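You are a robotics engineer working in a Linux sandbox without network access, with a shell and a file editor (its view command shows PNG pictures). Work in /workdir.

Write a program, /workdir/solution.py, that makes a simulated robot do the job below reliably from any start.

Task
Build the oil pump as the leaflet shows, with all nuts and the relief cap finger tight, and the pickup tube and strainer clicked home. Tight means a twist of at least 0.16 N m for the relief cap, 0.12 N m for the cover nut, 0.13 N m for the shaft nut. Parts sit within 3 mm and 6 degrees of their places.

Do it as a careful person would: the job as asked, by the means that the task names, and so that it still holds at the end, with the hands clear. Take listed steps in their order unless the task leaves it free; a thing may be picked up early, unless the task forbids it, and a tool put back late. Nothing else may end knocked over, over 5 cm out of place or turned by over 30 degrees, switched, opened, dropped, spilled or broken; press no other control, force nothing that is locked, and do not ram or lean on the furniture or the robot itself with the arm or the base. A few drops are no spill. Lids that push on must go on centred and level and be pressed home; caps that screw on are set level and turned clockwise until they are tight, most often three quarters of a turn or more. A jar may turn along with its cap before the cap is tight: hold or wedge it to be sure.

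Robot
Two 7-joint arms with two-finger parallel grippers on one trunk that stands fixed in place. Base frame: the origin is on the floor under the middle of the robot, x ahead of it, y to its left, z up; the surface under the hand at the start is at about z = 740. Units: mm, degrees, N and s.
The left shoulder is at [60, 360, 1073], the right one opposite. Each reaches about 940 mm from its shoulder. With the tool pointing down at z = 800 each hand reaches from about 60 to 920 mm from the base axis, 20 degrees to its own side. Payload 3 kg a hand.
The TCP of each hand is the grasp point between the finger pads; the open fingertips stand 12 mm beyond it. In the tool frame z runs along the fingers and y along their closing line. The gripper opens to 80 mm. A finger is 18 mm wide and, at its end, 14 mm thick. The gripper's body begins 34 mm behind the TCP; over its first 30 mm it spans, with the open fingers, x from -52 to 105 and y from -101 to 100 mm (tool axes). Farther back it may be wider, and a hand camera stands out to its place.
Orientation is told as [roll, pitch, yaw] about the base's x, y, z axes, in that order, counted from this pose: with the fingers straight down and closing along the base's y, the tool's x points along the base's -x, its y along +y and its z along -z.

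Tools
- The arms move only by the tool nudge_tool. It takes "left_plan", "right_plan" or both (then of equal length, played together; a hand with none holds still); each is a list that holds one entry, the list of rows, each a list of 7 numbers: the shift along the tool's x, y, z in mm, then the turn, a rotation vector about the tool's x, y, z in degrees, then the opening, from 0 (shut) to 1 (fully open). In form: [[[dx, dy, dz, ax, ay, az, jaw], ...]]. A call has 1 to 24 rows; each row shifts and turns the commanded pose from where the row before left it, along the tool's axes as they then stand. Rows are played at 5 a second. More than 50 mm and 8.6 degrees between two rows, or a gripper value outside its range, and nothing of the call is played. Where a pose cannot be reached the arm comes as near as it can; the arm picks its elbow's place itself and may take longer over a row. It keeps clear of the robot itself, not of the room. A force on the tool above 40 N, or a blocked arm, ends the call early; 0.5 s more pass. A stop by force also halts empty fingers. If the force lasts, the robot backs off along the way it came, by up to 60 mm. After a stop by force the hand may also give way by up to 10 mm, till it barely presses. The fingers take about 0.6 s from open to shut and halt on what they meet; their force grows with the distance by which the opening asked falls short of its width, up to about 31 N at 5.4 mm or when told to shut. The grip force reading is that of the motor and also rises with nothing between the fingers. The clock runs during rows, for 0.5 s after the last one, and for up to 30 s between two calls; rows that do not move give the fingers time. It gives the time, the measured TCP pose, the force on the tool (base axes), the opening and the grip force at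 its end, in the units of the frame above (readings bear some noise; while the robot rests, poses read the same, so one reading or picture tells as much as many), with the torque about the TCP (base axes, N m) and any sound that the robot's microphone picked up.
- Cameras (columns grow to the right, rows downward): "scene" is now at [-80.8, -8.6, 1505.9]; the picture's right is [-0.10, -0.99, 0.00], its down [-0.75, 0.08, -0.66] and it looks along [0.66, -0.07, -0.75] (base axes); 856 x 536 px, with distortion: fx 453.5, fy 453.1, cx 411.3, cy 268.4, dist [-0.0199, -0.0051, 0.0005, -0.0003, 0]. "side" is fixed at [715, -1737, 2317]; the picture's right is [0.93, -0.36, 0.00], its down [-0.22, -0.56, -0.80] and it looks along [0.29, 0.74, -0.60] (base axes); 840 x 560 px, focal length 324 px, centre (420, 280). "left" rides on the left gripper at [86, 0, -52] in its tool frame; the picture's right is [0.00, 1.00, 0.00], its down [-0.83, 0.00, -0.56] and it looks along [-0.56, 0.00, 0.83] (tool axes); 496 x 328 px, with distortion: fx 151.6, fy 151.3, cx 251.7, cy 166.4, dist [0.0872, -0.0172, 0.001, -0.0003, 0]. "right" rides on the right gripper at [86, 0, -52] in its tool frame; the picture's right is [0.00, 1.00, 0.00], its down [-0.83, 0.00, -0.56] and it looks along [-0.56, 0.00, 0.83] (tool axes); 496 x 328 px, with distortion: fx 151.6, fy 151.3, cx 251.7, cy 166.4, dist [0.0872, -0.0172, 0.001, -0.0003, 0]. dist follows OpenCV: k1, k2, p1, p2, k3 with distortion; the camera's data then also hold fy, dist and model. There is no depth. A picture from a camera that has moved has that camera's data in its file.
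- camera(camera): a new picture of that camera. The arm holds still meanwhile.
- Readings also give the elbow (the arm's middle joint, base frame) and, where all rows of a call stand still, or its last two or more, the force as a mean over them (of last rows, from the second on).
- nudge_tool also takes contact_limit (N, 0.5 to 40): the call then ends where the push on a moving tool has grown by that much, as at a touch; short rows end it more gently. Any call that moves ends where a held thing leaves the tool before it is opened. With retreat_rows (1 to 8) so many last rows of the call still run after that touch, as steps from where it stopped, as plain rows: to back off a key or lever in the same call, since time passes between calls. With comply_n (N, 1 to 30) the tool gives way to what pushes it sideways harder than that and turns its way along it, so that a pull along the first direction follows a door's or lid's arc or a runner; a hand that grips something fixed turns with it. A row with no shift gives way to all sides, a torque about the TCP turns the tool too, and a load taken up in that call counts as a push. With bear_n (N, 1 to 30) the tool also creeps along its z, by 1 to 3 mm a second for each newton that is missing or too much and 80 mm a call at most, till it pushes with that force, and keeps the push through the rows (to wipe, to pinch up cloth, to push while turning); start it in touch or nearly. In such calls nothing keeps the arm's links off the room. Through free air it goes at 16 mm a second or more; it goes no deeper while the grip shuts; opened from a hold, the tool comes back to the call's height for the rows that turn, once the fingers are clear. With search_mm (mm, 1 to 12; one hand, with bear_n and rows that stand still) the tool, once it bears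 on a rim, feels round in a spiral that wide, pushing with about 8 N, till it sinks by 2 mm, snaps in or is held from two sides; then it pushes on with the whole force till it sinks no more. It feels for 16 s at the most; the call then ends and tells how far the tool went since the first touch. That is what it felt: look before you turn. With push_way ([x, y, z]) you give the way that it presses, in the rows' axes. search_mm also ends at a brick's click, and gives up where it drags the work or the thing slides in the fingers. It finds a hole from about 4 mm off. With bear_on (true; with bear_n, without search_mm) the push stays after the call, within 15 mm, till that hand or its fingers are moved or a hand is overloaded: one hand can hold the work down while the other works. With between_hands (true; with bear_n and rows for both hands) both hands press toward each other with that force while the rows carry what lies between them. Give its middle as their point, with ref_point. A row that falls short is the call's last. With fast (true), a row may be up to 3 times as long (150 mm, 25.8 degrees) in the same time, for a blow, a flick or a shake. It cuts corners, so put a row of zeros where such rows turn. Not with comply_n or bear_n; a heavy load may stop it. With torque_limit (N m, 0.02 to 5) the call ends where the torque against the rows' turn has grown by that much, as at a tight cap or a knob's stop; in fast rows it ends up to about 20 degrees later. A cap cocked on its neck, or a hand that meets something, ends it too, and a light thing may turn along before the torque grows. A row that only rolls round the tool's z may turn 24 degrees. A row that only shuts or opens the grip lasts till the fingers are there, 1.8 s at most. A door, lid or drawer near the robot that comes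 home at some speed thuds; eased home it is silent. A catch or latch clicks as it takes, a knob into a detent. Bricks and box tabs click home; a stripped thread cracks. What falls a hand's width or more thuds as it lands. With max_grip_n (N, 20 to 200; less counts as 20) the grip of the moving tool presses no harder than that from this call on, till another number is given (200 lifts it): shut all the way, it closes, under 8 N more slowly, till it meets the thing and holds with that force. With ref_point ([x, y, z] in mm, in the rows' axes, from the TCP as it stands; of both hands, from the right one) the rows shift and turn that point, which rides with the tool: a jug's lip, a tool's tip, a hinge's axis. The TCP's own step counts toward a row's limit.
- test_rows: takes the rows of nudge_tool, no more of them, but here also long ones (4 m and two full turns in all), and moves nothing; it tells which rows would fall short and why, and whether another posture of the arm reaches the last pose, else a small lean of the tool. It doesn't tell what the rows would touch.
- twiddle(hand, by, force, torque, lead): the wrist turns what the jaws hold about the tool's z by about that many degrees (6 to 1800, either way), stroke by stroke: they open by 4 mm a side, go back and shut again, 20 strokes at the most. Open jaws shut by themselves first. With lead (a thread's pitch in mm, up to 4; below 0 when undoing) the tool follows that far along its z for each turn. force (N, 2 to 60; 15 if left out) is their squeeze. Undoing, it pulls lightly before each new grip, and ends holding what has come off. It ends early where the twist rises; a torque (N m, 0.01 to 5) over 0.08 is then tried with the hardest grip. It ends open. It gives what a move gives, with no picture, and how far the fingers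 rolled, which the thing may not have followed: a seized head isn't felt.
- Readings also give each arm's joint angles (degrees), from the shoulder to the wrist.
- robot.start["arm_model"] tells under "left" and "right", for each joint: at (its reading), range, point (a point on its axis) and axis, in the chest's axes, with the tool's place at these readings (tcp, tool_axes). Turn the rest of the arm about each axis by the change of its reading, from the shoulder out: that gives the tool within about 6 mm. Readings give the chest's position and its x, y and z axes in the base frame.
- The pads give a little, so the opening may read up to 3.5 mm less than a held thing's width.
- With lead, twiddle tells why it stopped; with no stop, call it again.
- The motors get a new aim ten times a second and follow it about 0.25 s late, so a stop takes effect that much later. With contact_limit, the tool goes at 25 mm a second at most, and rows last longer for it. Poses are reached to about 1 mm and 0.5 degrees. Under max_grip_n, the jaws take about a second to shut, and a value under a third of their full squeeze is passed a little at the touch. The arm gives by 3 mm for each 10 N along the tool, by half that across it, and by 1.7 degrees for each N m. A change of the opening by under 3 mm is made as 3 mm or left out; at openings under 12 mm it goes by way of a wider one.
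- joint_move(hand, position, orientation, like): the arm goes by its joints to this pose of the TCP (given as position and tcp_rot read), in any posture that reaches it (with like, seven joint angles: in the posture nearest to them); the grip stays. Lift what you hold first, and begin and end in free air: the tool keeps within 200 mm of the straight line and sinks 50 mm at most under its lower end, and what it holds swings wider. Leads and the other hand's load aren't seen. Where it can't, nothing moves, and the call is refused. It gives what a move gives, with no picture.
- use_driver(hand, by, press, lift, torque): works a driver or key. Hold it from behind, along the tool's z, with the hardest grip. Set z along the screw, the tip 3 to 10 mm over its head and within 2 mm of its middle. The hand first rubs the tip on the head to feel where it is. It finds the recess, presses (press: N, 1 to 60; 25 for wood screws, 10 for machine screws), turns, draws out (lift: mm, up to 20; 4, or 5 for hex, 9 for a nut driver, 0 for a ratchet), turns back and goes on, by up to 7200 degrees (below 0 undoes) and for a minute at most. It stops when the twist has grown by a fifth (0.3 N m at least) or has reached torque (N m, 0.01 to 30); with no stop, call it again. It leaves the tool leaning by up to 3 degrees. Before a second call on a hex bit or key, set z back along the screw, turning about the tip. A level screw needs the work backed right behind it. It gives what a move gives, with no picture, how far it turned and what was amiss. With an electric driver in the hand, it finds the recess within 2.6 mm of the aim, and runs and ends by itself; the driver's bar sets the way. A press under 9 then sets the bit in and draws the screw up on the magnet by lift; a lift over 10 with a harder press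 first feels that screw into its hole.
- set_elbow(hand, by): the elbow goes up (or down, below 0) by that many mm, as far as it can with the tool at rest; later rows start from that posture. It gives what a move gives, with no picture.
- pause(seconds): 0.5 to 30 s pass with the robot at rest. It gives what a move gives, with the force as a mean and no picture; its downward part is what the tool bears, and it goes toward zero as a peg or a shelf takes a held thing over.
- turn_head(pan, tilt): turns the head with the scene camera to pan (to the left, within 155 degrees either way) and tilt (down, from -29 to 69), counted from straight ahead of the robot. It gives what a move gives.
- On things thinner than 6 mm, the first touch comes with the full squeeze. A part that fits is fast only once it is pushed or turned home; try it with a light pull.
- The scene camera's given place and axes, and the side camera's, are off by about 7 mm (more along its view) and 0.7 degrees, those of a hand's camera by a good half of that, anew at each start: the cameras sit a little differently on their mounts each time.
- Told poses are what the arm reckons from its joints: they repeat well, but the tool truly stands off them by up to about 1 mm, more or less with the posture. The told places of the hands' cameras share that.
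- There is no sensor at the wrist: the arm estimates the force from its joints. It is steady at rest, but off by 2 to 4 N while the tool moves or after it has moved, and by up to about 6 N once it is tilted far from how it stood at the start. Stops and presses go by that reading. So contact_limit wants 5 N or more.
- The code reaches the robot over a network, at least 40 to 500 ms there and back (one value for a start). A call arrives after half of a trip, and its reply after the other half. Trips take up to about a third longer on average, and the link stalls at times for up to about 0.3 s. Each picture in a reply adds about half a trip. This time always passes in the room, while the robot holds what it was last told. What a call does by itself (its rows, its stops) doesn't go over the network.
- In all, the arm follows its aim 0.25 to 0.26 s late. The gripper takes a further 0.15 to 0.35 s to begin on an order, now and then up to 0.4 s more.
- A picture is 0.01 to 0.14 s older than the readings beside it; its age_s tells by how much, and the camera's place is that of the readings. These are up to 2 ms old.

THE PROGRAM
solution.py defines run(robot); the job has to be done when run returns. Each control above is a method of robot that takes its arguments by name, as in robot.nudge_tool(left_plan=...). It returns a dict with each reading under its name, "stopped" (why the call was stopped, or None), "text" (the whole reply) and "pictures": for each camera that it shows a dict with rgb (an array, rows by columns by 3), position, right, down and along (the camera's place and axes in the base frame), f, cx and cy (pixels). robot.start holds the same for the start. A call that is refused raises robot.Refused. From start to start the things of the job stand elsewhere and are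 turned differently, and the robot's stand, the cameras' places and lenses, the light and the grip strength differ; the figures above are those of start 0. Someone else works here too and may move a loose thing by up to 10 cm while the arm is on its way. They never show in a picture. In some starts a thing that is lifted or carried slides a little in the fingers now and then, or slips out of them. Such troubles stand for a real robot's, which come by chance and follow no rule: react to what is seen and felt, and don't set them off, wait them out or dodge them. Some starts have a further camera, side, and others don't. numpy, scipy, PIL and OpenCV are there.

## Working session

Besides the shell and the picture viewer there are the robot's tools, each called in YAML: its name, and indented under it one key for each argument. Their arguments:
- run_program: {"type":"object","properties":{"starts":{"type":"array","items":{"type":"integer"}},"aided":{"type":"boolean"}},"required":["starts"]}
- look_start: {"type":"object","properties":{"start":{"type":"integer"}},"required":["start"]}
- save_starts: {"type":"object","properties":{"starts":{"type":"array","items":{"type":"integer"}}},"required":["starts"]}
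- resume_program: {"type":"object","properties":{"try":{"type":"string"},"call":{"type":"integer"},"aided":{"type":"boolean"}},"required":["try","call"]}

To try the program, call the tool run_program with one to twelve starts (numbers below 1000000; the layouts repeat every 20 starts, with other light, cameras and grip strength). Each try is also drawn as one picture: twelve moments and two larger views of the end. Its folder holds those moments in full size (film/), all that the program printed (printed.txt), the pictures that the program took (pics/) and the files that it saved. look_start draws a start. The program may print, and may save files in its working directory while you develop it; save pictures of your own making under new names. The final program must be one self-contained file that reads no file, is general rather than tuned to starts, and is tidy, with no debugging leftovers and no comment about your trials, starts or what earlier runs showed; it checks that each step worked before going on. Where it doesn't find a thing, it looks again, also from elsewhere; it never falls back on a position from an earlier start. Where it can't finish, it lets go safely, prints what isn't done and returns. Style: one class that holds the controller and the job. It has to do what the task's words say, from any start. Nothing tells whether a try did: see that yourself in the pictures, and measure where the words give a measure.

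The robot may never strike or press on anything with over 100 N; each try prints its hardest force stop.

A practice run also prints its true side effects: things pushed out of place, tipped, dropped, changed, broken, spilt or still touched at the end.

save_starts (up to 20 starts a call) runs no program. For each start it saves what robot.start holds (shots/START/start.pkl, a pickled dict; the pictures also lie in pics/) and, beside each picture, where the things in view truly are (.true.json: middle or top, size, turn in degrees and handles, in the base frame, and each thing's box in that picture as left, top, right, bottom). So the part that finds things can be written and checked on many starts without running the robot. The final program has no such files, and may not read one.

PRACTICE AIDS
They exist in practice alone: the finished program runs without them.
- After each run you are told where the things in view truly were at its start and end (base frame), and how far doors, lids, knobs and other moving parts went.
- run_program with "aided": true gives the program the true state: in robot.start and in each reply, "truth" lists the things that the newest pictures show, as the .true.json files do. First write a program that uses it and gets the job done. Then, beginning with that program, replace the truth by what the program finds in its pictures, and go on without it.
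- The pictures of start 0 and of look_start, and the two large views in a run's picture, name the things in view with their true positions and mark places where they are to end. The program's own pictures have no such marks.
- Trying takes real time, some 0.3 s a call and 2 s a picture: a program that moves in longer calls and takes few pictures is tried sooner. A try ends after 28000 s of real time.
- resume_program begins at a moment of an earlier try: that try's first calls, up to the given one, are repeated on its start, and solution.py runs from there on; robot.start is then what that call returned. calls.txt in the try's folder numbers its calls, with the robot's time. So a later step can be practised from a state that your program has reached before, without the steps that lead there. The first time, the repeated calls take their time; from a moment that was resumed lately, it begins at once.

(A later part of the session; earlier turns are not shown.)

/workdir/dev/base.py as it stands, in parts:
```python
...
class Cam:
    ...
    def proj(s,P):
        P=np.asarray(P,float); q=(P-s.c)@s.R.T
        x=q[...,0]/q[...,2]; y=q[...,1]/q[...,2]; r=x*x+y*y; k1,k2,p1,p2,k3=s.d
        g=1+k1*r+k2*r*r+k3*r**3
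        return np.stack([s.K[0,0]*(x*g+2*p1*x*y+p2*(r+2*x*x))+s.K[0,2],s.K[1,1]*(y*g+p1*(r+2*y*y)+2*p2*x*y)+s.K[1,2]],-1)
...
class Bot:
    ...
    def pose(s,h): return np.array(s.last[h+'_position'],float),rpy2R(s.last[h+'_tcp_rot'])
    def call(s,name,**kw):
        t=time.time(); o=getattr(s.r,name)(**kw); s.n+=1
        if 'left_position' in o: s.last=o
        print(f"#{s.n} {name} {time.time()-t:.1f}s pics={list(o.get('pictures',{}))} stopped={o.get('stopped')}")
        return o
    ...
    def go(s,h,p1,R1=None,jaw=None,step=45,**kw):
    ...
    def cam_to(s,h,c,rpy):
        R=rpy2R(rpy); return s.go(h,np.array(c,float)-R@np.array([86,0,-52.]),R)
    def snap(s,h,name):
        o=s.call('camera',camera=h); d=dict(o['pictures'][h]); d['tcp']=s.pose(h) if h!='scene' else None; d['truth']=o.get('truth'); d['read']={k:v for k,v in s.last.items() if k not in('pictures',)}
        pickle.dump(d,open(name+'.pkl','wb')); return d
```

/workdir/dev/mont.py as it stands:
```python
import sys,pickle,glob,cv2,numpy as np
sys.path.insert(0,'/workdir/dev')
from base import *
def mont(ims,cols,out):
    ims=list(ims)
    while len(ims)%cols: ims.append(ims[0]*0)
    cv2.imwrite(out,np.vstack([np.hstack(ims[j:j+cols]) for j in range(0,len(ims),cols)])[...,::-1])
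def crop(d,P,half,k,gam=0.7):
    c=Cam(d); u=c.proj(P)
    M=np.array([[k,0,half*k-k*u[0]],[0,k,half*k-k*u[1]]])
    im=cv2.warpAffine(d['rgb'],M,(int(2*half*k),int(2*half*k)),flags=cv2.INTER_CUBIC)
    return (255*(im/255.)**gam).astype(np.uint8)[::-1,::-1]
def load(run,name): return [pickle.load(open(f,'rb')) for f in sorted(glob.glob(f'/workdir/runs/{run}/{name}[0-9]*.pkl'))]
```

View /workdir/v/a.png

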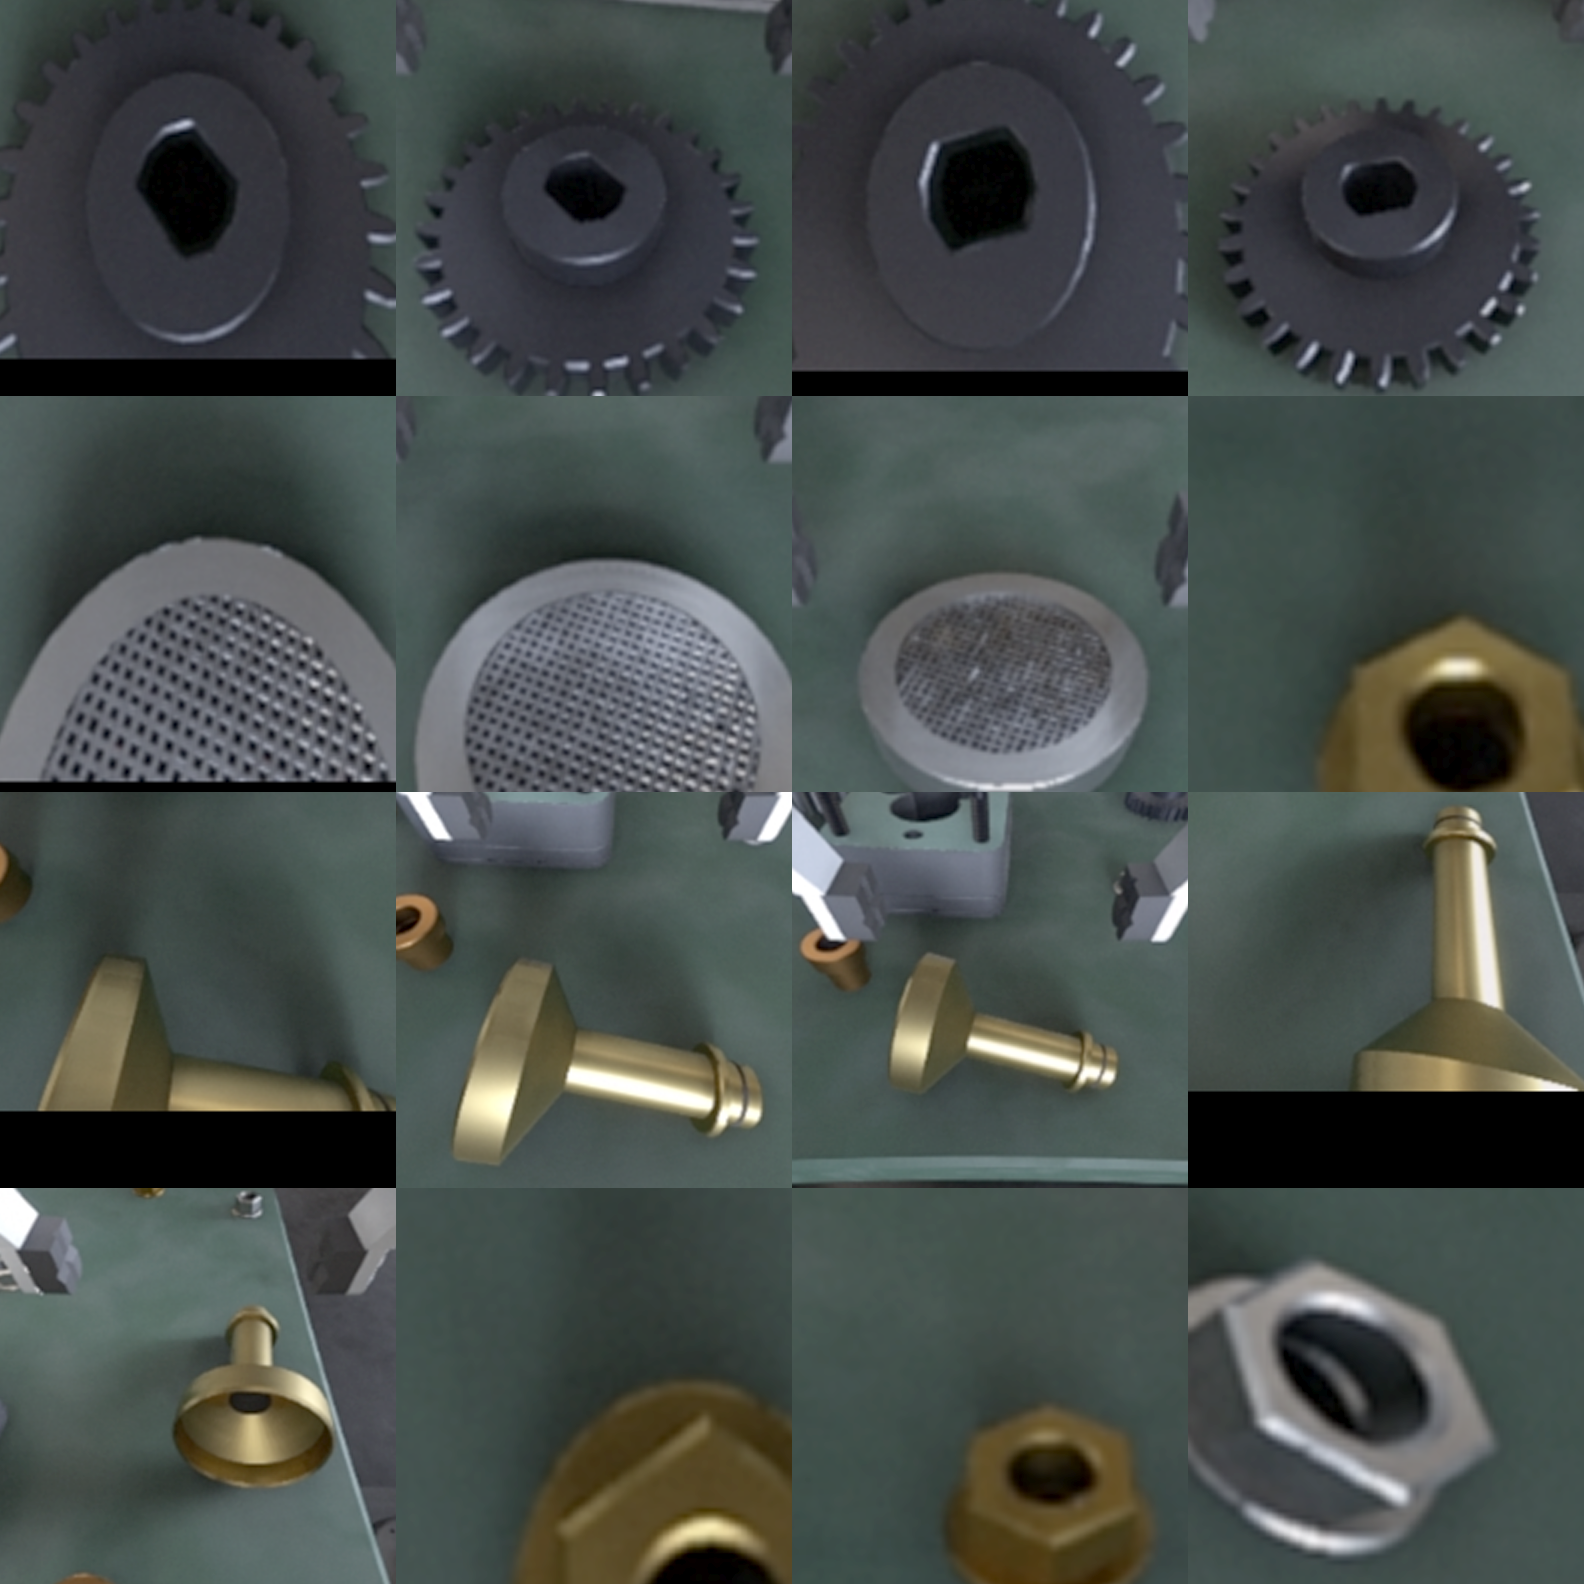

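View /workdir/v/b.png

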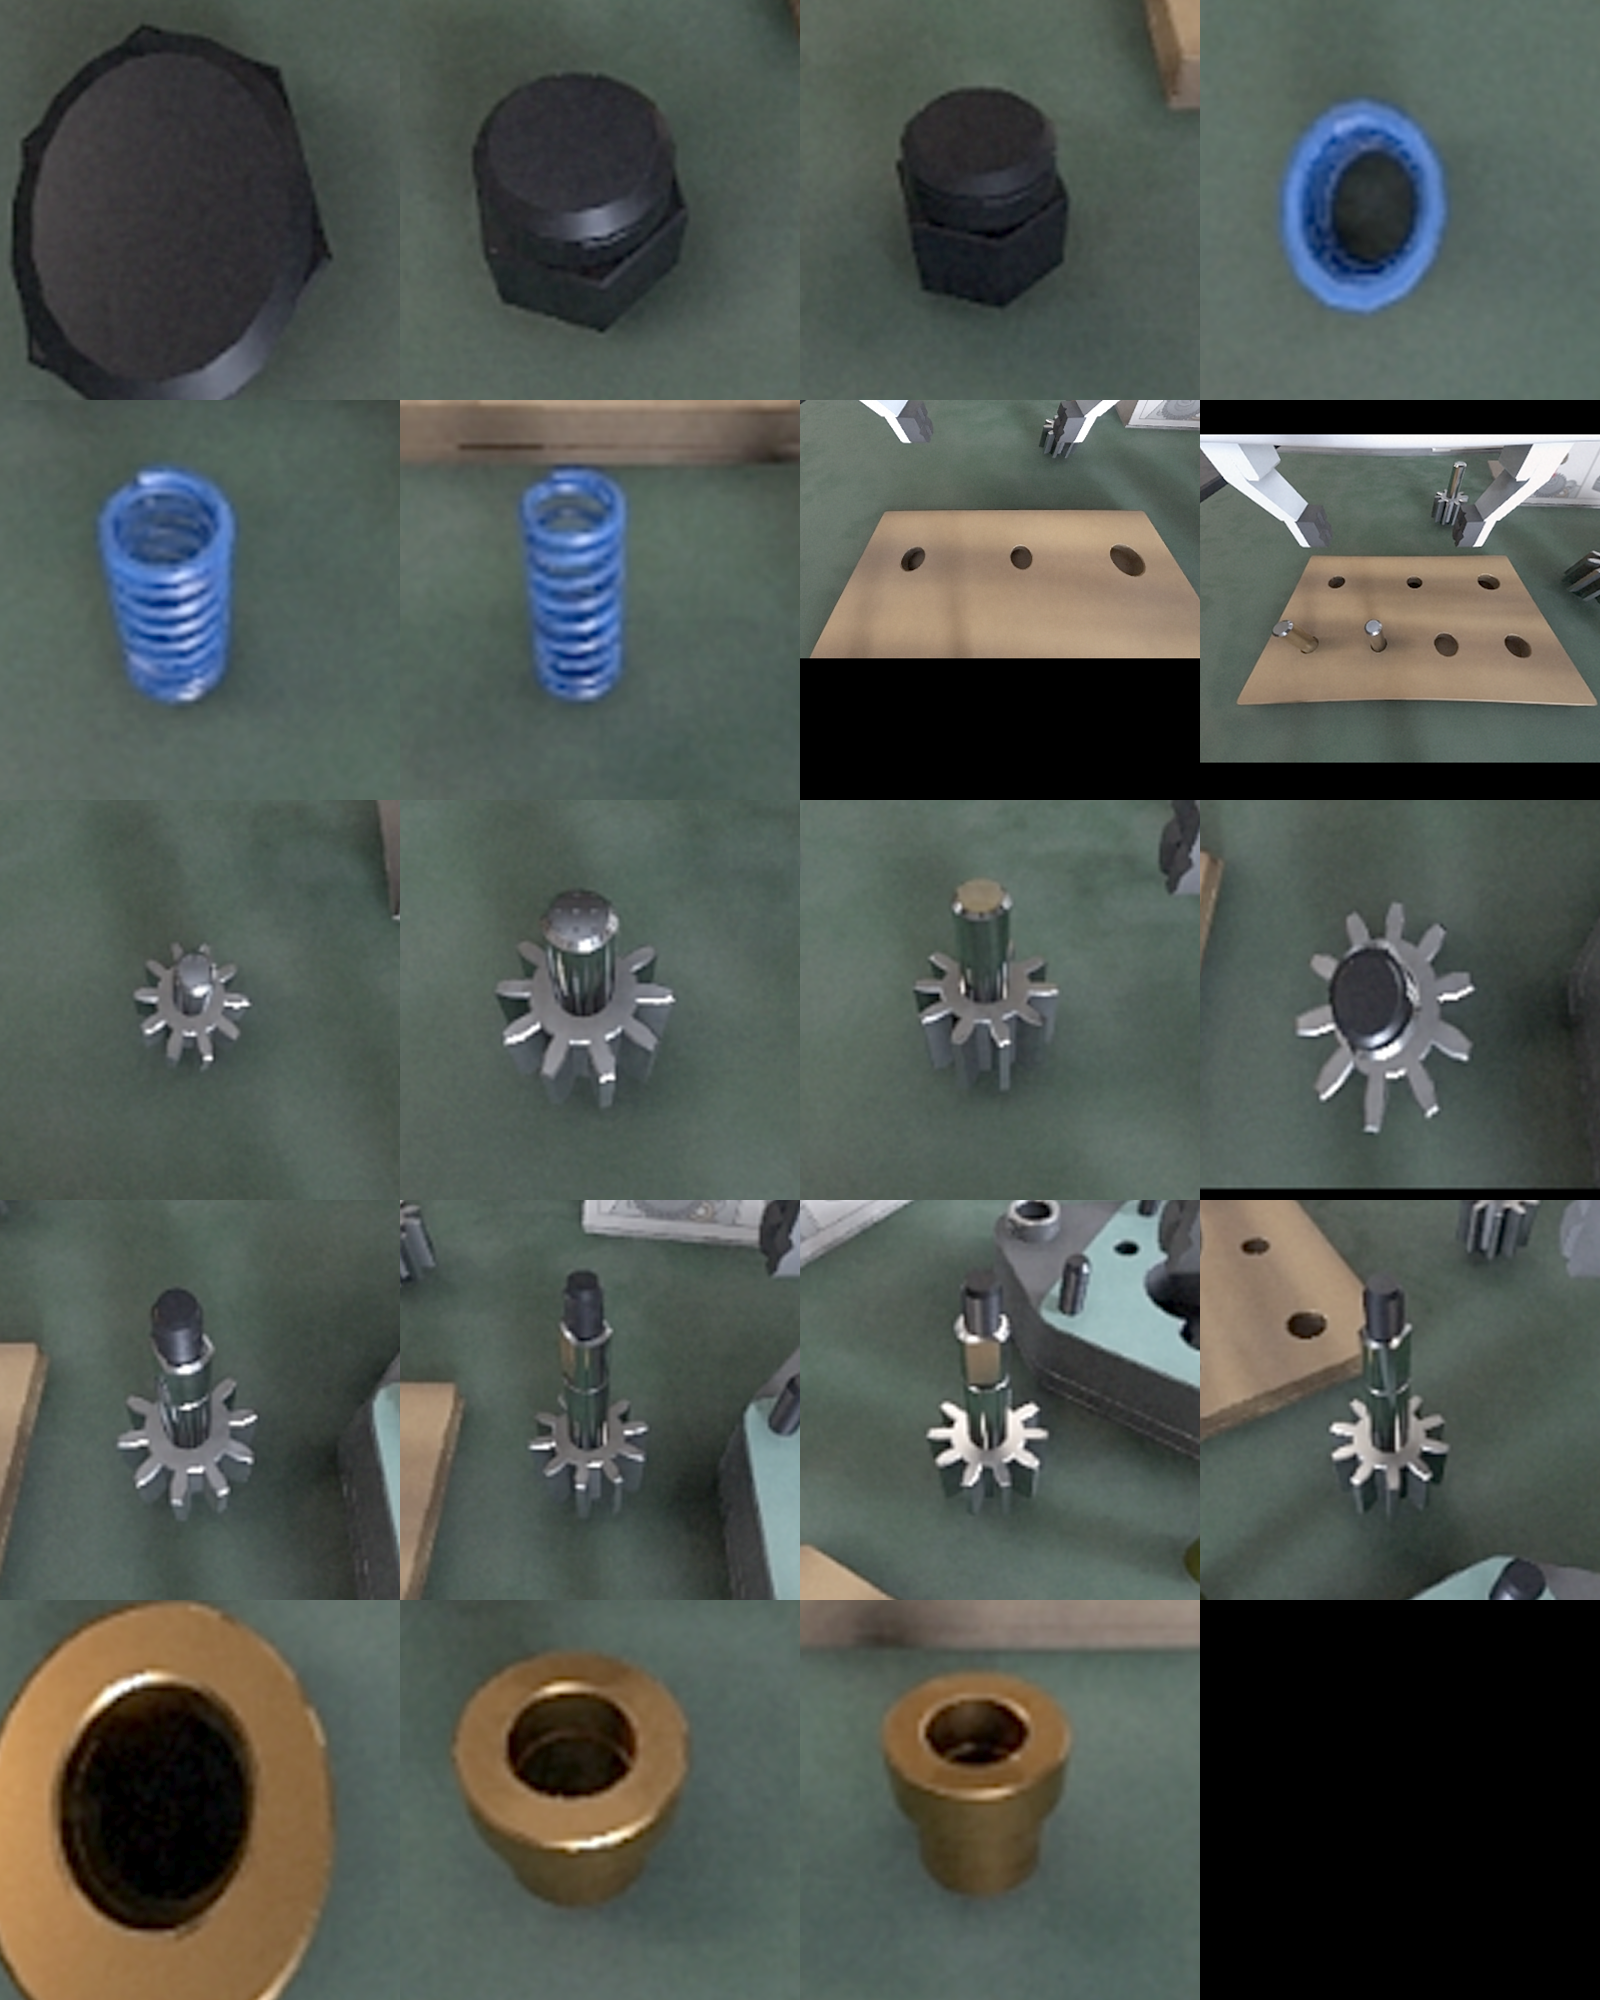

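```bash
cd /workdir; cat >> dev/mont.py <<'EOF'
def ortho(d,P,yaw,hx,hy,k,gam=0.7,grid=10,cam=None,U=None,V=None):
    c=cam or Cam(d); a=np.radians(yaw)
    ex=np.array([np.cos(a),np.sin(a),0]) if U is None else U; ey=np.array([-np.sin(a),np.cos(a),0]) if V is None else V
    X,Y=np.meshgrid((np.arange(int(2*hx*k))+.5)/k-hx,hy-(np.arange(int(2*hy*k))+.5)/k)
    uv=c.proj(np.array(P,float)+X[...,None]*ex+Y[...,None]*ey).astype(np.float32)
    im=cv2.remap(d['rgb'],uv[...,0],uv[...,1],cv2.INTER_CUBIC)
    im=(255*(im/255.)**gam).astype(np.uint8)
    if grid:
        for x in np.arange(-(hx//grid)*grid,hx,grid):
            for y in np.arange(-(hy//grid)*grid,hy,grid):
                cv2.circle(im,(int((x+hx)*k),int((hy-y)*k)),2 if (x%50==0 and y%50==0) else 1,(255,0,0) if x and y else (255,255,0),-1)
    return im
EOF
python3 -c "
import sys; sys.path.insert(0,'dev')
from mont import *
r='003_start0'
B=load(r,'body');C=load(r,'cover')
mont([ortho(B[i],[621,-19,780],-3,130,70,3) for i in (1,4,7,5)]+[ortho(C[i],[629,-358,749],2,130,70,3) for i in (1,4,7,5)],2,'v/a.png')
"
```

```text
(no output)
```

View /workdir/v/a.png

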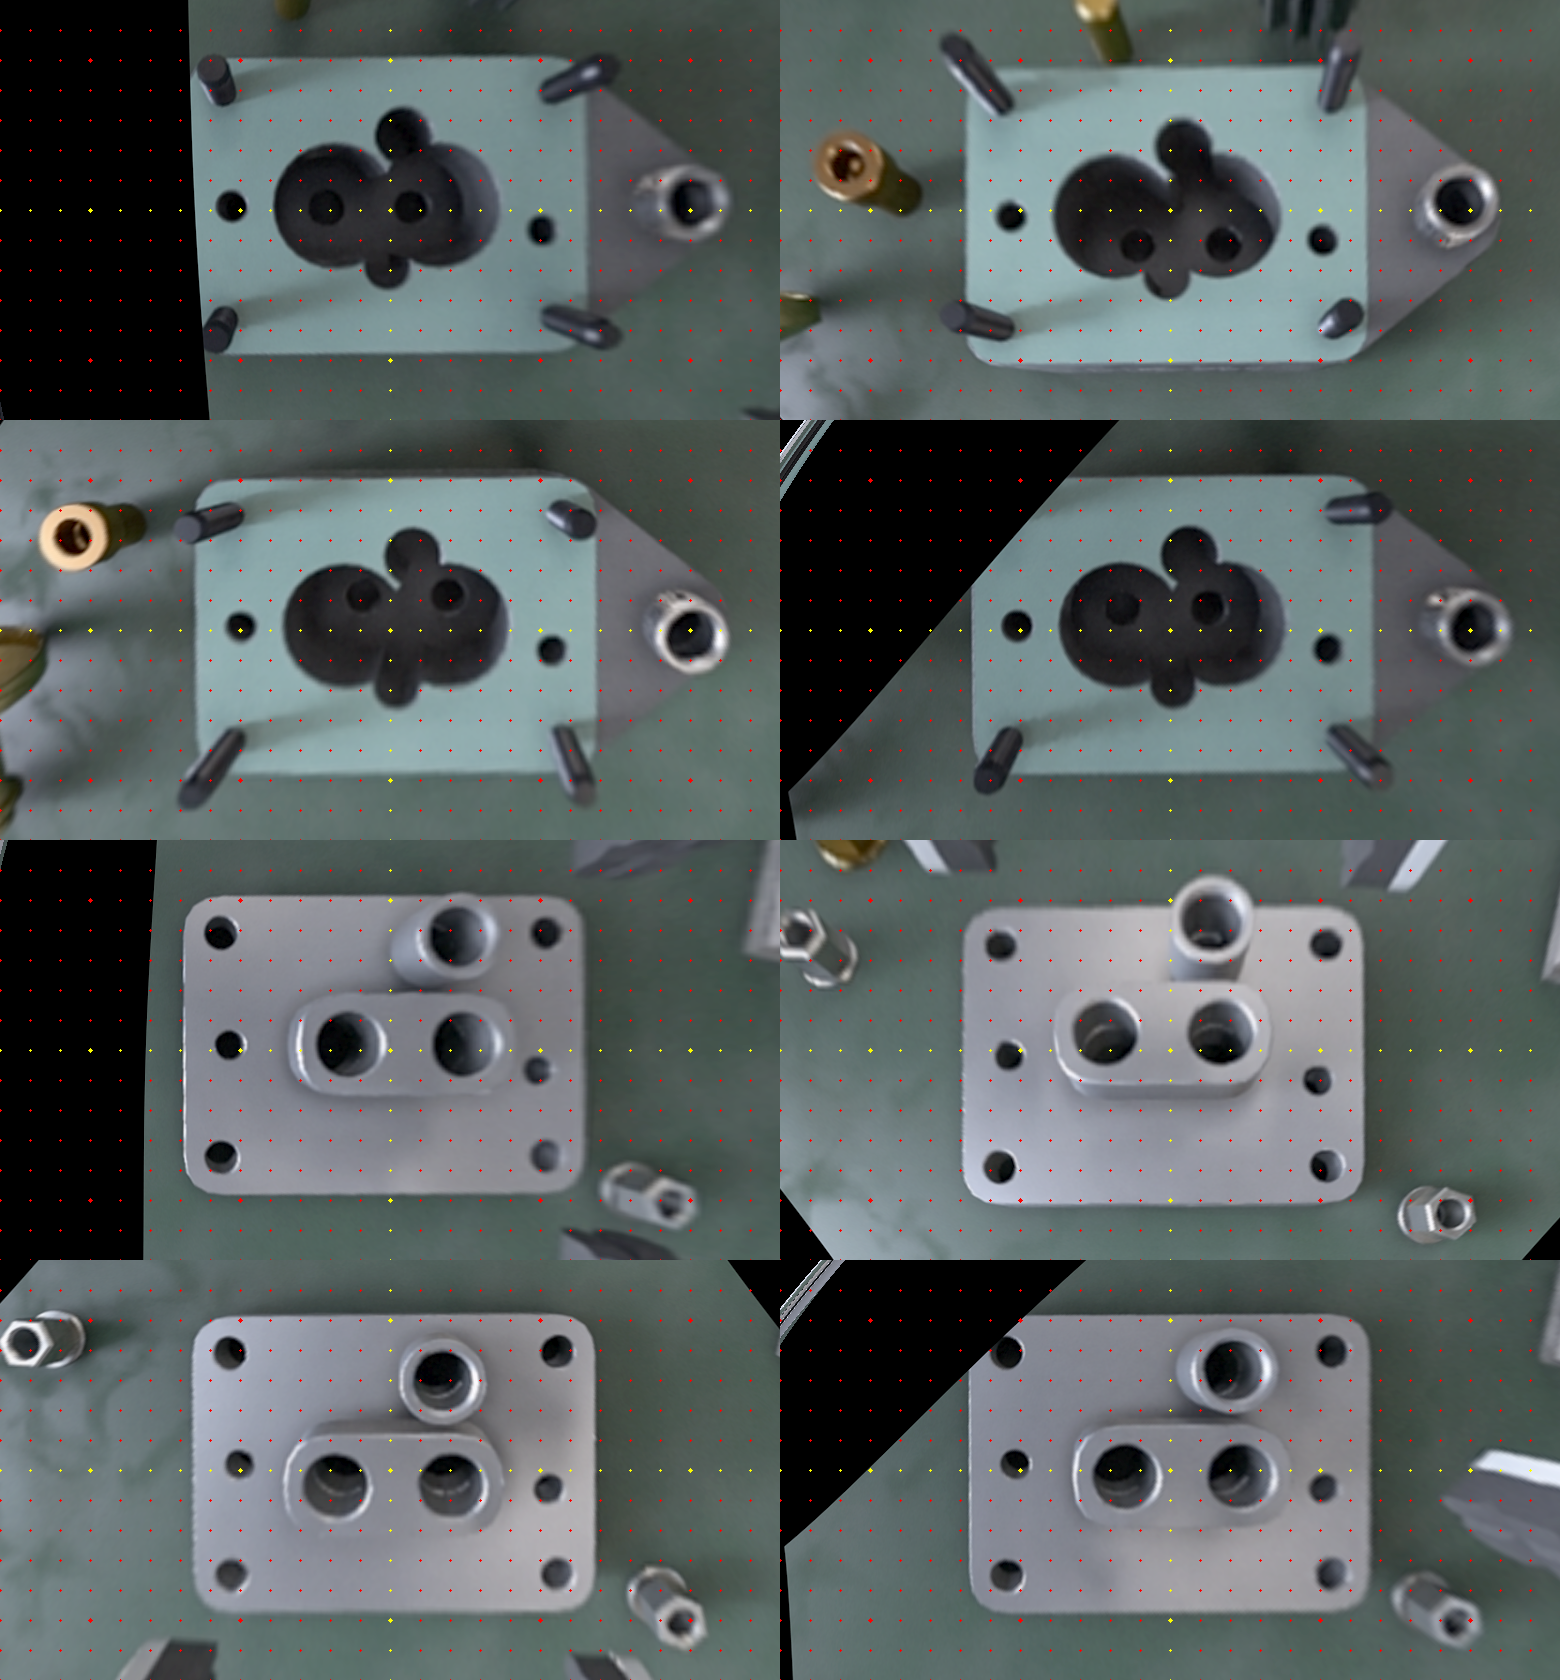

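```bash
cd /workdir; cat > dev/fit.py <<'EOF'
from mont import *
from scipy.optimize import least_squares
from scipy.ndimage import map_coordinates
def Rz(a):
    a=np.radians(a); return np.array([[np.cos(a),-np.sin(a),0],[np.sin(a),np.cos(a),0],[0,0,1]])
def circ(x,y,z,r,a0=0,a1=360,n=24):
    a=np.radians(np.linspace(a0,a1,n,endpoint=False)+(a1-a0)/n/2); u=np.c_[np.cos(a),np.sin(a),0*a]
    return np.array([x,y,z])+r*u, np.c_[-u[:,1],u[:,0],0*a]
def line(p,q,n=12):
    p=np.array(p,float);q=np.array(q,float); t=(np.arange(n)+.5)/n
    return p+t[:,None]*(q-p), np.tile((q-p)/np.linalg.norm(q-p),(n,1))
def sil(x,y,z0,z1,r,c,n=6,r1=None):
    d=np.array([x-c[0],y-c[1]]); L=np.linalg.norm(d); d/=L; o=[]
    r1=r if r1 is None else r1
    for s in(1,-1):
        k=min(r/L,.99); u=-d*k+s*np.array([-d[1],d[0]])*np.sqrt(1-k*k)
        o.append(line([x+r*u[0],y+r*u[1],z0],[x+r1*u[0],y+r1*u[1],z1],n))
    return np.vstack([o[0][0],o[1][0]]),np.vstack([o[0][1],o[1][1]])
def fixcam(d,e):
    c=Cam(d); R=d['tcp'][1]
    c.c=c.c+R@e[:3]; c.R=c.R@(R@Rot.from_rotvec(e[3:6],degrees=True).as_matrix()@R.T).T
    return c
def edges(img,uv,nv,rng):
    s=np.arange(-rng-1,rng+1.01,0.25)
    p=uv[:,None]+s[None,:,None]*nv[:,None]
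    v=np.stack([map_coordinates(img[...,k],[p[...,1],p[...,0]],order=1,mode='nearest') for k in range(3)],-1)
    g=np.linalg.norm(v[:,4:]-v[:,:-4],axis=-1); s=s[2:-2]
    gw=g*np.exp(-.5*(s/rng)**2)
    k=np.clip(gw.argmax(1),2,len(s)-3); i=np.arange(len(k))
    w=np.stack([np.maximum(g[i,np.clip(k+j,0,len(s)-1)]-.6*g[i,k],0) for j in range(-4,5)],1)
    off=s[k]+.25*(w*np.arange(-4,5)).sum(1)/np.maximum(w.sum(1),1e-6)
    ok=(uv[:,0]>3)&(uv[:,0]<img.shape[1]-4)&(uv[:,1]>3)&(uv[:,1]<img.shape[0]-4)
    return off,g[i,k]*ok
def fit(views,model,P,free,ranges=(6,4,3,2,1.5,1.5),prior={},thr=6):
    """model(P,view_index,campos)->(pts,tangents) in world"""
    P=dict(P)
    def cams(P): return [fixcam(d,np.array([P.get(d.get('hand','')+k,0) for k in('ex','ey','ez','ea','eb','ec')])) for d in views]
    for rng in ranges:
        obs=[]
        for i,(d,c) in enumerate(zip(views,cams(P))):
            X,T=model(P,i,c.c); uv=c.proj(X); t=c.proj(X+.05*T)-uv; t/=np.linalg.norm(t,axis=1)[:,None]+1e-9; nv=np.c_[t[:,1],-t[:,0]]
            off,g=edges(d['rgb'].astype(np.float32),uv,nv,rng); g=g*(((X-c.c)@c.R[2])>10)
            obs.append((uv+off[:,None]*nv,nv,np.sqrt(np.clip((g-thr)/20,0,1))))
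        def res(x):
            Q=dict(P); Q.update(zip(free,x)); o=[]
            for i,(c,(m,nv,w)) in enumerate(zip(cams(Q),obs)):
                o.append(np.nan_to_num(((c.proj(model(Q,i,c.c)[0])-m)*nv).sum(1)*w))
            o.append(np.array([(Q[k]-v[0])/v[1]*.3 for k,v in prior.items()]))
            return np.concatenate(o)
        r=least_squares(res,[P[k] for k in free],loss='cauchy',f_scale=rng/5,max_nfev=12); P.update(zip(free,r.x))
    try: sd=np.sqrt(np.diag(np.linalg.pinv(r.jac.T@r.jac)))*.3
    except: sd=r.x*0
    print('med res',np.median(np.abs(r.fun[r.fun!=0])).round(3),' '.join(f'{k}={v:.2f}({s:.2f})' for k,v,s in zip(free,r.x,sd)))
    return P,cams(P)
def overlay(d,c,X,P,half,k):
    u=c.proj(P); M=np.array([[k,0,half*k-k*u[0]],[0,k,half*k-k*u[1]]])
    im=cv2.warpAffine(d['rgb'],M,(int(2*half*k),int(2*half*k)),flags=cv2.INTER_CUBIC); im=(255*(im/255.)**.7).astype(np.uint8)
    for q in c.proj(X):
        q=M@np.r_[q,1]
        if np.all(np.abs(q)<5000): cv2.circle(im,(int(q[0]*16),int(q[1]*16)),16,(255,0,0),-1,cv2.LINE_AA,4)
    return im[::-1,::-1]
def cat(L): return np.vstack([l[0] for l in L]),np.vstack([l[1] for l in L])
EOF
cat > dev/g1.py <<'EOF'
from fit import *
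r='003_start0'
B=load(r,'body')+load(r,'bodyn');C=load(r,'cover')
V=B+C
class A(dict):
    __getattr__=dict.__getitem__
def model(P,i,c,lv=[0]):
    p=A(P)
    if i<len(B):
        R=Rz(p.byaw);o=np.array([p.bx,p.by,0]);z=p.bz; cl=R.T@(c-o)
        L=[circ(-p.gx,0,z,p.pr,70,290),circ(p.gx,0,z,p.pr,-100,80),circ(p.d1x,p.d1y,z,p.dr),circ(p.d2x,p.d2y,z,p.dr),
           line([-45,p.gw,z],[45,p.gw,z]),line([-45,-p.gw,z],[45,-p.gw,z]),line([-p.gl,-30,z],[-p.gl,30,z]),line([p.gl2,-30,z],[p.gl2,30,z]),
           circ(p.inx,p.iny,z,p.inr,-10,190,12),circ(p.oux,p.ouy,z,p.our,180,360,12)]
        if LV:
            L+=[circ(p.rx,p.ry,p.rz,p.rr),circ(-p.gx,0,p.fz,p.fr),circ(p.gx,0,p.fz,p.fr)]
            for sx in(1,-1):
                for sy in(1,-1): L+=[sil(sx*p.sx,sy*p.sy,z+1,z+16,p.sr,cl)]
    else:
        R=Rz(p.cyaw);o=np.array([p.cx,p.cy,0]);z=p.cz
        L=[circ(sx*p.sx,sy*p.sy,z,p.hr) for sx in(1,-1) for sy in(1,-1)]+[circ(p.d1x,p.d1y,z,p.cdr),circ(p.d2x,p.d2y,z,p.cdr),
           line([-45,p.cw,z],[45,p.cw,z]),line([-45,-p.cw,z],[45,-p.cw,z]),line([-p.cl,-30,z],[-p.cl,30,z]),line([p.cl,-30,z],[p.cl,30,z])]
        if LV: L+=[circ(-p.gx,0,p.kz,p.kr),circ(p.gx,0,p.kz,p.kr),circ(p.px,p.py,p.pz,p.ppr),circ(p.px,p.py,p.pz,p.por),line([-15,p.kw,p.kz],[15,p.kw,p.kz]),line([-15,-p.kw,p.kz],[15,-p.kw,p.kz])]
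    X,T=cat(L); return X@R.T+o,T@R.T
P=dict(ex=-2,ey=0,ez=-5,ea=0,eb=0,ec=0,bx=621.5,by=-19,byaw=-3,bz=780,gx=18,pr=21.5,d1x=-54,d1y=0,d2x=54,d2y=-8,dr=5.2,gw=51,gl=69,gl2=69,inx=6,iny=25,inr=9,oux=0,ouy=-20,our=8,
 cx=629,cy=-358,cyaw=2,cz=749,sx=57,sy=39,hr=6,cdr=5.5,cw=52,cl=70,rx=95,ry=0,rz=792,rr=9,fz=756,fr=6.5,sr=5,kz=758,kr=10.5,px=15,py=33,pz=764,ppr=9,por=13,kw=17)
LV=0
cal=['ex','ey','ez','ea','eb','ec']
P,_=fit(V,model,P,cal+['bx','by','byaw','cx','cy','cyaw'],ranges=(10,7,5))
f=cal+'bx by byaw cx cy cyaw bz gx pr d1x d1y d2x d2y dr gw gl gl2 inx iny inr oux ouy our sx sy hr cdr cw cl'.split()
P,cs=fit(V,model,P,f+['cz'],ranges=(4,3,2,1.5),prior=dict(ez=(0,5)))
LV=1
g='rx ry rz rr fz fr sr kz kr px py pz ppr por kw'.split()
P,cs=fit(V,model,P,g,ranges=(7,5,3,2,1.5))
pickle.dump(P,open('/workdir/dev/g1.pkl','wb'))
mont([overlay(V[i],cs[i],model(P,i,cs[i].c)[0],[640,-20,780] if i<len(B) else [629,-358,755],125,2.2) for i in (1,4,7,11,14,17)],3,'/workdir/v/a.png')
EOF
cd dev; time python3 g1.py
```

```text
med res 0.393 ex=1.67(0.04) ey=-1.39(0.05) ez=-4.64(0.02) ea=0.13(0.02) eb=-0.33(0.02) ec=0.06(0.02) bx=620.39(0.01) by=-19.24(0.01) byaw=-2.99(0.02) cx=628.56(0.01) cy=-358.01(0.01) cyaw=2.01(0.02)
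med res 0.193 ex=1.80(0.05) ey=-1.53(0.06) ez=-0.73(2.00) ea=0.08(0.02) eb=-0.29(0.02) ec=0.04(0.02) bx=620.27(0.03) by=-19.10(0.02) byaw=-2.65(0.03) cx=628.52(0.02) cy=-357.95(0.02) cyaw=2.10(0.02) bz=775.21(1.98) gx=17.68(0.05) pr=21.84(0.03) d1x=-54.12(0.04) d1y=-0.06(0.03) d2x=54.13(0.04) d2y=-8.97(0.03) dr=5.37(0.02) gw=51.37(0.03) gl=69.63(0.05) gl2=69.65(0.05) inx=5.95(0.07) iny=24.24(0.10) inr=9.97(0.07) oux=0.11(0.06) ouy=-21.37(0.12) our=7.99(0.08) sx=57.16(0.03) sy=39.12(0.03) hr=5.66(0.01) cdr=5.07(0.02) cw=52.19(0.03) cl=70.29(0.04) cz=744.71(1.98)
med res 0.21 rx=97.82(0.10) ry=0.24(0.04) rz=783.17(0.13) rr=8.25(0.03) fz=747.63(0.15) fr=7.19(0.03) sr=4.84(0.02) kz=756.42(0.05) kr=10.04(0.02) px=15.04(0.03) py=33.21(0.03) pz=757.77(0.06) ppr=9.18(0.03) por=9.18(0.03) kw=15.87(0.03)
real	0m13.743s
user	0m21.247s
sys	0m0.104s
```

View /workdir/v/a.png

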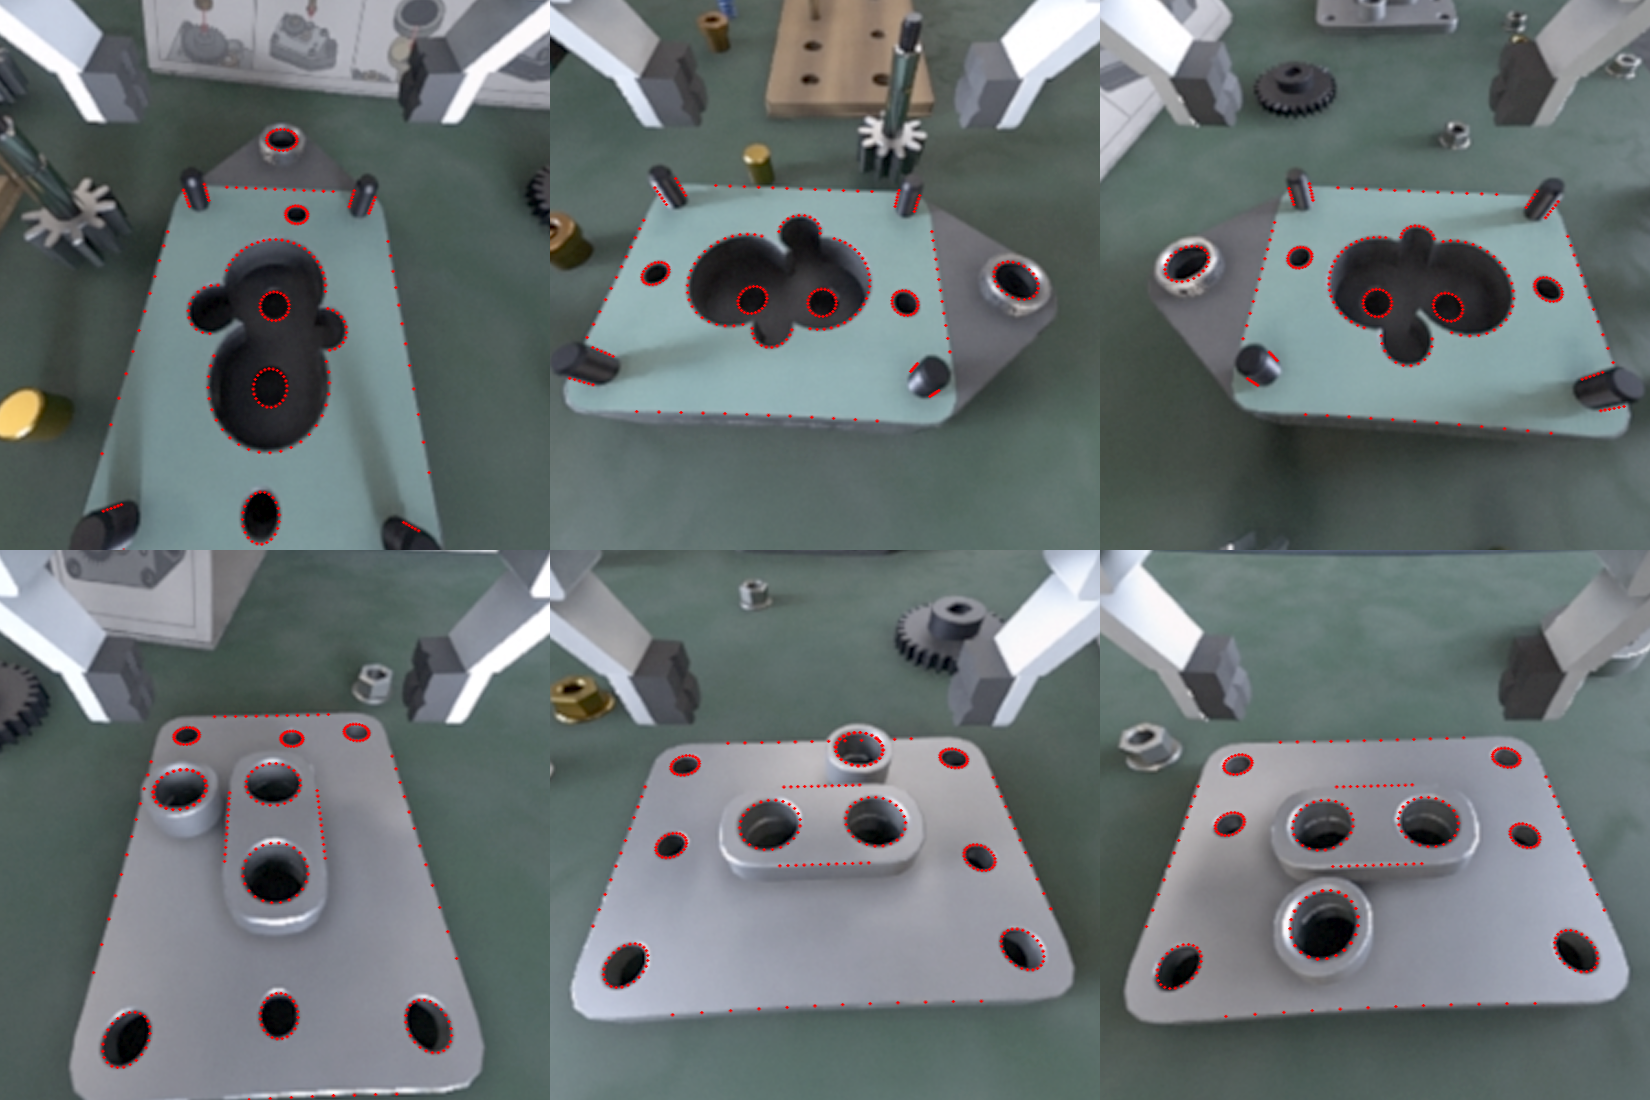

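```bash
cd /workdir; cat > dev/e3.py <<'EOF'
def run(robot):
    b=Bot(robot)
    b.go('left',[520,330,1062])
    b.go('right',[520,-130,1000],[0,0,0])
    # left camera looks along -y, horizontally
    b.go('left',[520,330,1062],[0,0,-90])
    b.cam_to('left',[520,190,1020],[0,-50,-90])
    i=0
    for yaw,j in [(0,1),(0,0.3),(90,1),(90,0.5),(90,0.2),(90,0),(-90,1),(-90,0.2),(45,1)]:
        b.go('right',[520,-130+(60 if abs(yaw)==90 else 0),1000],[0,0,yaw],jaw=j)
        b.call('pause',seconds=1)
        b.snap('left',f'grip{i}'); b.snap('right',f'own{i}'); i+=1
    b.go('right',[520,-130,1000],[0,0,0],jaw=1)
    b.go('left',[520,400,1062],[0,0,0])
    # semantics of the commanded pose
    for k in range(4):
        o=b.call('nudge_tool',right_plan=[[[0,0,0,0,0,0,1]]]); print(o['right_position'],o['right_tcp_rot'])
    for d in (0.2,0.2,0.2,0.2,0.2,-0.5,-0.5,1,1,-2,20,-20,20,-20):
        o=b.call('nudge_tool',right_plan=[[[d,0,0,0,0,0,1]]]); print(d,o['right_position'],o['right_tcp_rot'],o['right_contact_force'])
    o=b.call('pause',seconds=2); print(o['right_position'],o['right_tcp_rot'],o['right_contact_force'])
    # touches
    for p,z0 in [([560,-200],765),([620.3,-19-38],800),([629,-358-30],775),([629,-358],785),([528-12,-492],775)]:
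        b.go('right',[*b.pose('right')[0][:2],880],[0,0,0],jaw=0); b.go('right',[*p,880]); b.go('right',[*p,z0])
        o=b.call('nudge_tool',right_plan=[[[0,0,1.5,0,0,0,0]]*20],contact_limit=5); print(o['text'])
        o=b.call('pause',seconds=1); print(o['right_position'],o['right_contact_force'])
        for k in range(3):
            o=b.call('nudge_tool',right_plan=[[[0,0,1,0,0,0,0],[0,0,0,0,0,0,0],[0,0,0,0,0,0,0]]]); print(o['right_position'],o['right_contact_force'])
    b.go('right',[*b.pose('right')[0][:2],880])
    o=b.call('test_rows',right_plan=[[[0,0,0,0,0,170,0],[600,0,0,0,0,0,0]]]); print(o)
EOF
cat dev/base.py dev/e3.py > solution.py
```

```text
(no output)
```

run_program:
  starts: [0]

```text
start 0: the program ran to its end; ended at 129 s after 103 calls; force stops 0; side effects: none; picture: runs/004_start0/film.png
truly, at the start (base frame, mm): oil pump body middle [644.0, -20.0, 772.0], turned -3.0 degrees; dowel middle [624.0, 322.0, 765.0], turned -90.0 degrees; dowel middle [624.0, 272.0, 765.0], turned -90.0 degrees; long-shaft gear middle [680.0, 83.0, 790.0], turned 29.0 degrees; short-shaft gear middle [807.0, 189.0, 773.0], turned 51.0 degrees; relief plunger middle [594.0, 75.0, 753.0], turned -53.0 degrees; relief spring middle [533.0, 302.0, 758.0], turned 26.0 degrees; pump cover middle [629.0, -358.0, 752.0], turned 2.0 degrees; flanged bush middle [534.0, 242.0, 752.0], turned -78.0 degrees; flanged bush middle [495.0, 15.0, 752.0], turned 108.0 degrees; drive gear middle [705.0, -209.0, 750.0], turned -137.0 degrees; relief cap middle [545.0, 399.0, 755.0], turned -17.0 degrees; cover nut middle [500.0, -319.0, 745.0], turned 27.0 degrees; cover nut middle [427.0, -238.0, 745.0], turned 17.0 degrees; cover nut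 middle [579.0, -154.0, 745.0], turned 108.0 degrees; cover nut middle [730.0, -409.0, 745.0], turned -167.0 degrees
truly, at the end (base frame, mm): oil pump body middle [644.0, -20.0, 772.0], turned -3.0 degrees; dowel middle [624.0, 322.0, 765.0], turned -90.0 degrees; dowel middle [624.0, 272.0, 765.0], turned -90.0 degrees; long-shaft gear middle [680.0, 83.0, 790.0], turned 29.0 degrees; short-shaft gear middle [807.0, 189.0, 773.0], turned 51.0 degrees; relief plunger middle [594.0, 75.0, 753.0], turned -53.0 degrees; relief spring middle [533.0, 302.0, 758.0], turned 26.0 degrees; pump cover middle [629.0, -358.0, 752.0], turned 2.0 degrees; flanged bush middle [534.0, 242.0, 752.0], turned -78.0 degrees; flanged bush middle [495.0, 15.0, 752.0], turned 108.0 degrees; drive gear middle [705.0, -209.0, 750.0], turned -137.0 degrees; relief cap middle [545.0, 399.0, 755.0], turned -17.0 degrees; cover nut middle [500.0, -319.0, 745.0], turned 27.0 degrees; cover nut middle [427.0, -238.0, 745.0], turned 17.0 degrees; cover nut middle [579.0, -154.0, 745.0], turned 108.0 degrees; cover nut middle [730.0, -409.0, 745.0], turned -167.0 degrees
p_width: 0.0
right_grasp_force: 23.9
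right_joint angles: [-47.0, 82.5, 83.0, 122.7, -87.9, 80.4, -208.6]
right_elbow: [334.0, -533.9, 1104.0]
right joints allow a turn about the tool's z of: [330.0, 0.0]
chest position: [0.1, -0.1, 1073.0]
chest axes: [[1.0, 0.0, 0.0], [0.0, 1.0, 0.0], [0.0, 0.0, 1.0]]
head pan, tilt: [-5.9, 48.6]
#90 pause 0.8s pics=[] stopped=None
[536.6, -106.6, 834.4] [1.7, 1.5, 1.0]
#91 nudge_tool 0.4s pics=[] stopped=None
[536.5, -106.4, 833.2] [0.9, 1.3, 1.3]
#92 nudge_tool 0.4s pics=[] stopped=None
[536.5, -106.4, 832.6] [0.1, 1.8, 1.1]
#93 nudge_tool 0.4s pics=[] stopped=None
[536.3, -106.3, 831.4] [0.6, 1.8, 1.0]
#94 nudge_tool 0.3s pics=[] stopped=None
    right [536.3, -106.3, 831.4] [0.3, -0.5, -76.3] [0.5, 1.8, 1.0] [-0.25, 0.05, -0.04] 0.0 t 116.1
#95 nudge_tool 0.7s pics=[] stopped=None
    right [537.2, -112.8, 832.7] [0.3, -0.5, -76.3] [1.5, 0.3, -0.1] [-0.19, 0.2, -0.04] 0.0 t 116.9
#96 nudge_tool 0.3s pics=[] stopped=None
    right [537.0, -117.7, 832.0] [0.8, -0.7, -76.8] [0.8, 2.5, -0.9] [-0.35, 0.1, 0.0] 0.0 t 117.7
#97 nudge_tool 1.3s pics=[] stopped=None
clock: 122.2
left_position: [518.8, 400.3, 1061.0]
left_tcp_rot: [-0.1, -0.3, 0.1]
left_contact_force: [0.9, 0.8, 0.5]
left_moment: [-0.16, 0.08, 0.14]
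left_grip_width: 80.1
left_grasp_force: 0.1
left_joint angles: [-4.6, -14.3, -0.5, 136.1, 0.0, 57.9, -4.9]
left_elbow: [62.0, 360.9, 1399.9]
right_position: [537.9, -117.6, 801.8]
right_tcp_rot: [0.7, -0.7, -76.8]
right_contact_force: [0.3, -0.3, 0.3]
right_moment: [-0.04, -0.04, 0.04]
right_grip_width: 0.0
right_grasp_force: 23.5
right_joint angles: [-47.0, 79.6, 77.5, 122.9, -88.9, 74.2, -208.4]
right_elbow: [332.8, -535.1, 1112.0]
right joints allow a turn about the tool's z of: [330.0, 0.0]
chest position: [0.1, 0.0, 1073.0]
chest axes: [[1.0, 0.0, 0.0], [0.0, 1.0, -0.0001], [0.0, 0.0001, 1.0]]
head pan, tilt: [-5.9, 48.6]
#98 pause 1.0s pics=[] stopped=None
[537.9, -117.6, 801.8] [0.5, -0.2, 0.4]
#99 nudge_tool 0.4s pics=[] stopped=None
[538.0, -117.6, 800.7] [0.6, -0.7, 1.6]
#100 nudge_tool 0.4s pics=[] stopped=None
[538.1, -117.5, 799.8] [1.2, -0.2, 1.4]
#101 nudge_tool 0.4s pics=[] stopped=None
[537.9, -117.6, 798.9] [1.0, -0.8, 0.7]
#102 nudge_tool 0.5s pics=[] stopped=None
    right [539.0, -118.8, 879.8] [0.4, -0.4, -77.2] [0.0, 1.2, -0.6] [-0.17, 0.08, 0.0] 0.0 t 128.5
#103 test_rows 0.1s pics=[] stopped=None
{'stopped': None, 'text': 'every row is in reach', 'every row is in reach': '', 'pictures': {}}
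```

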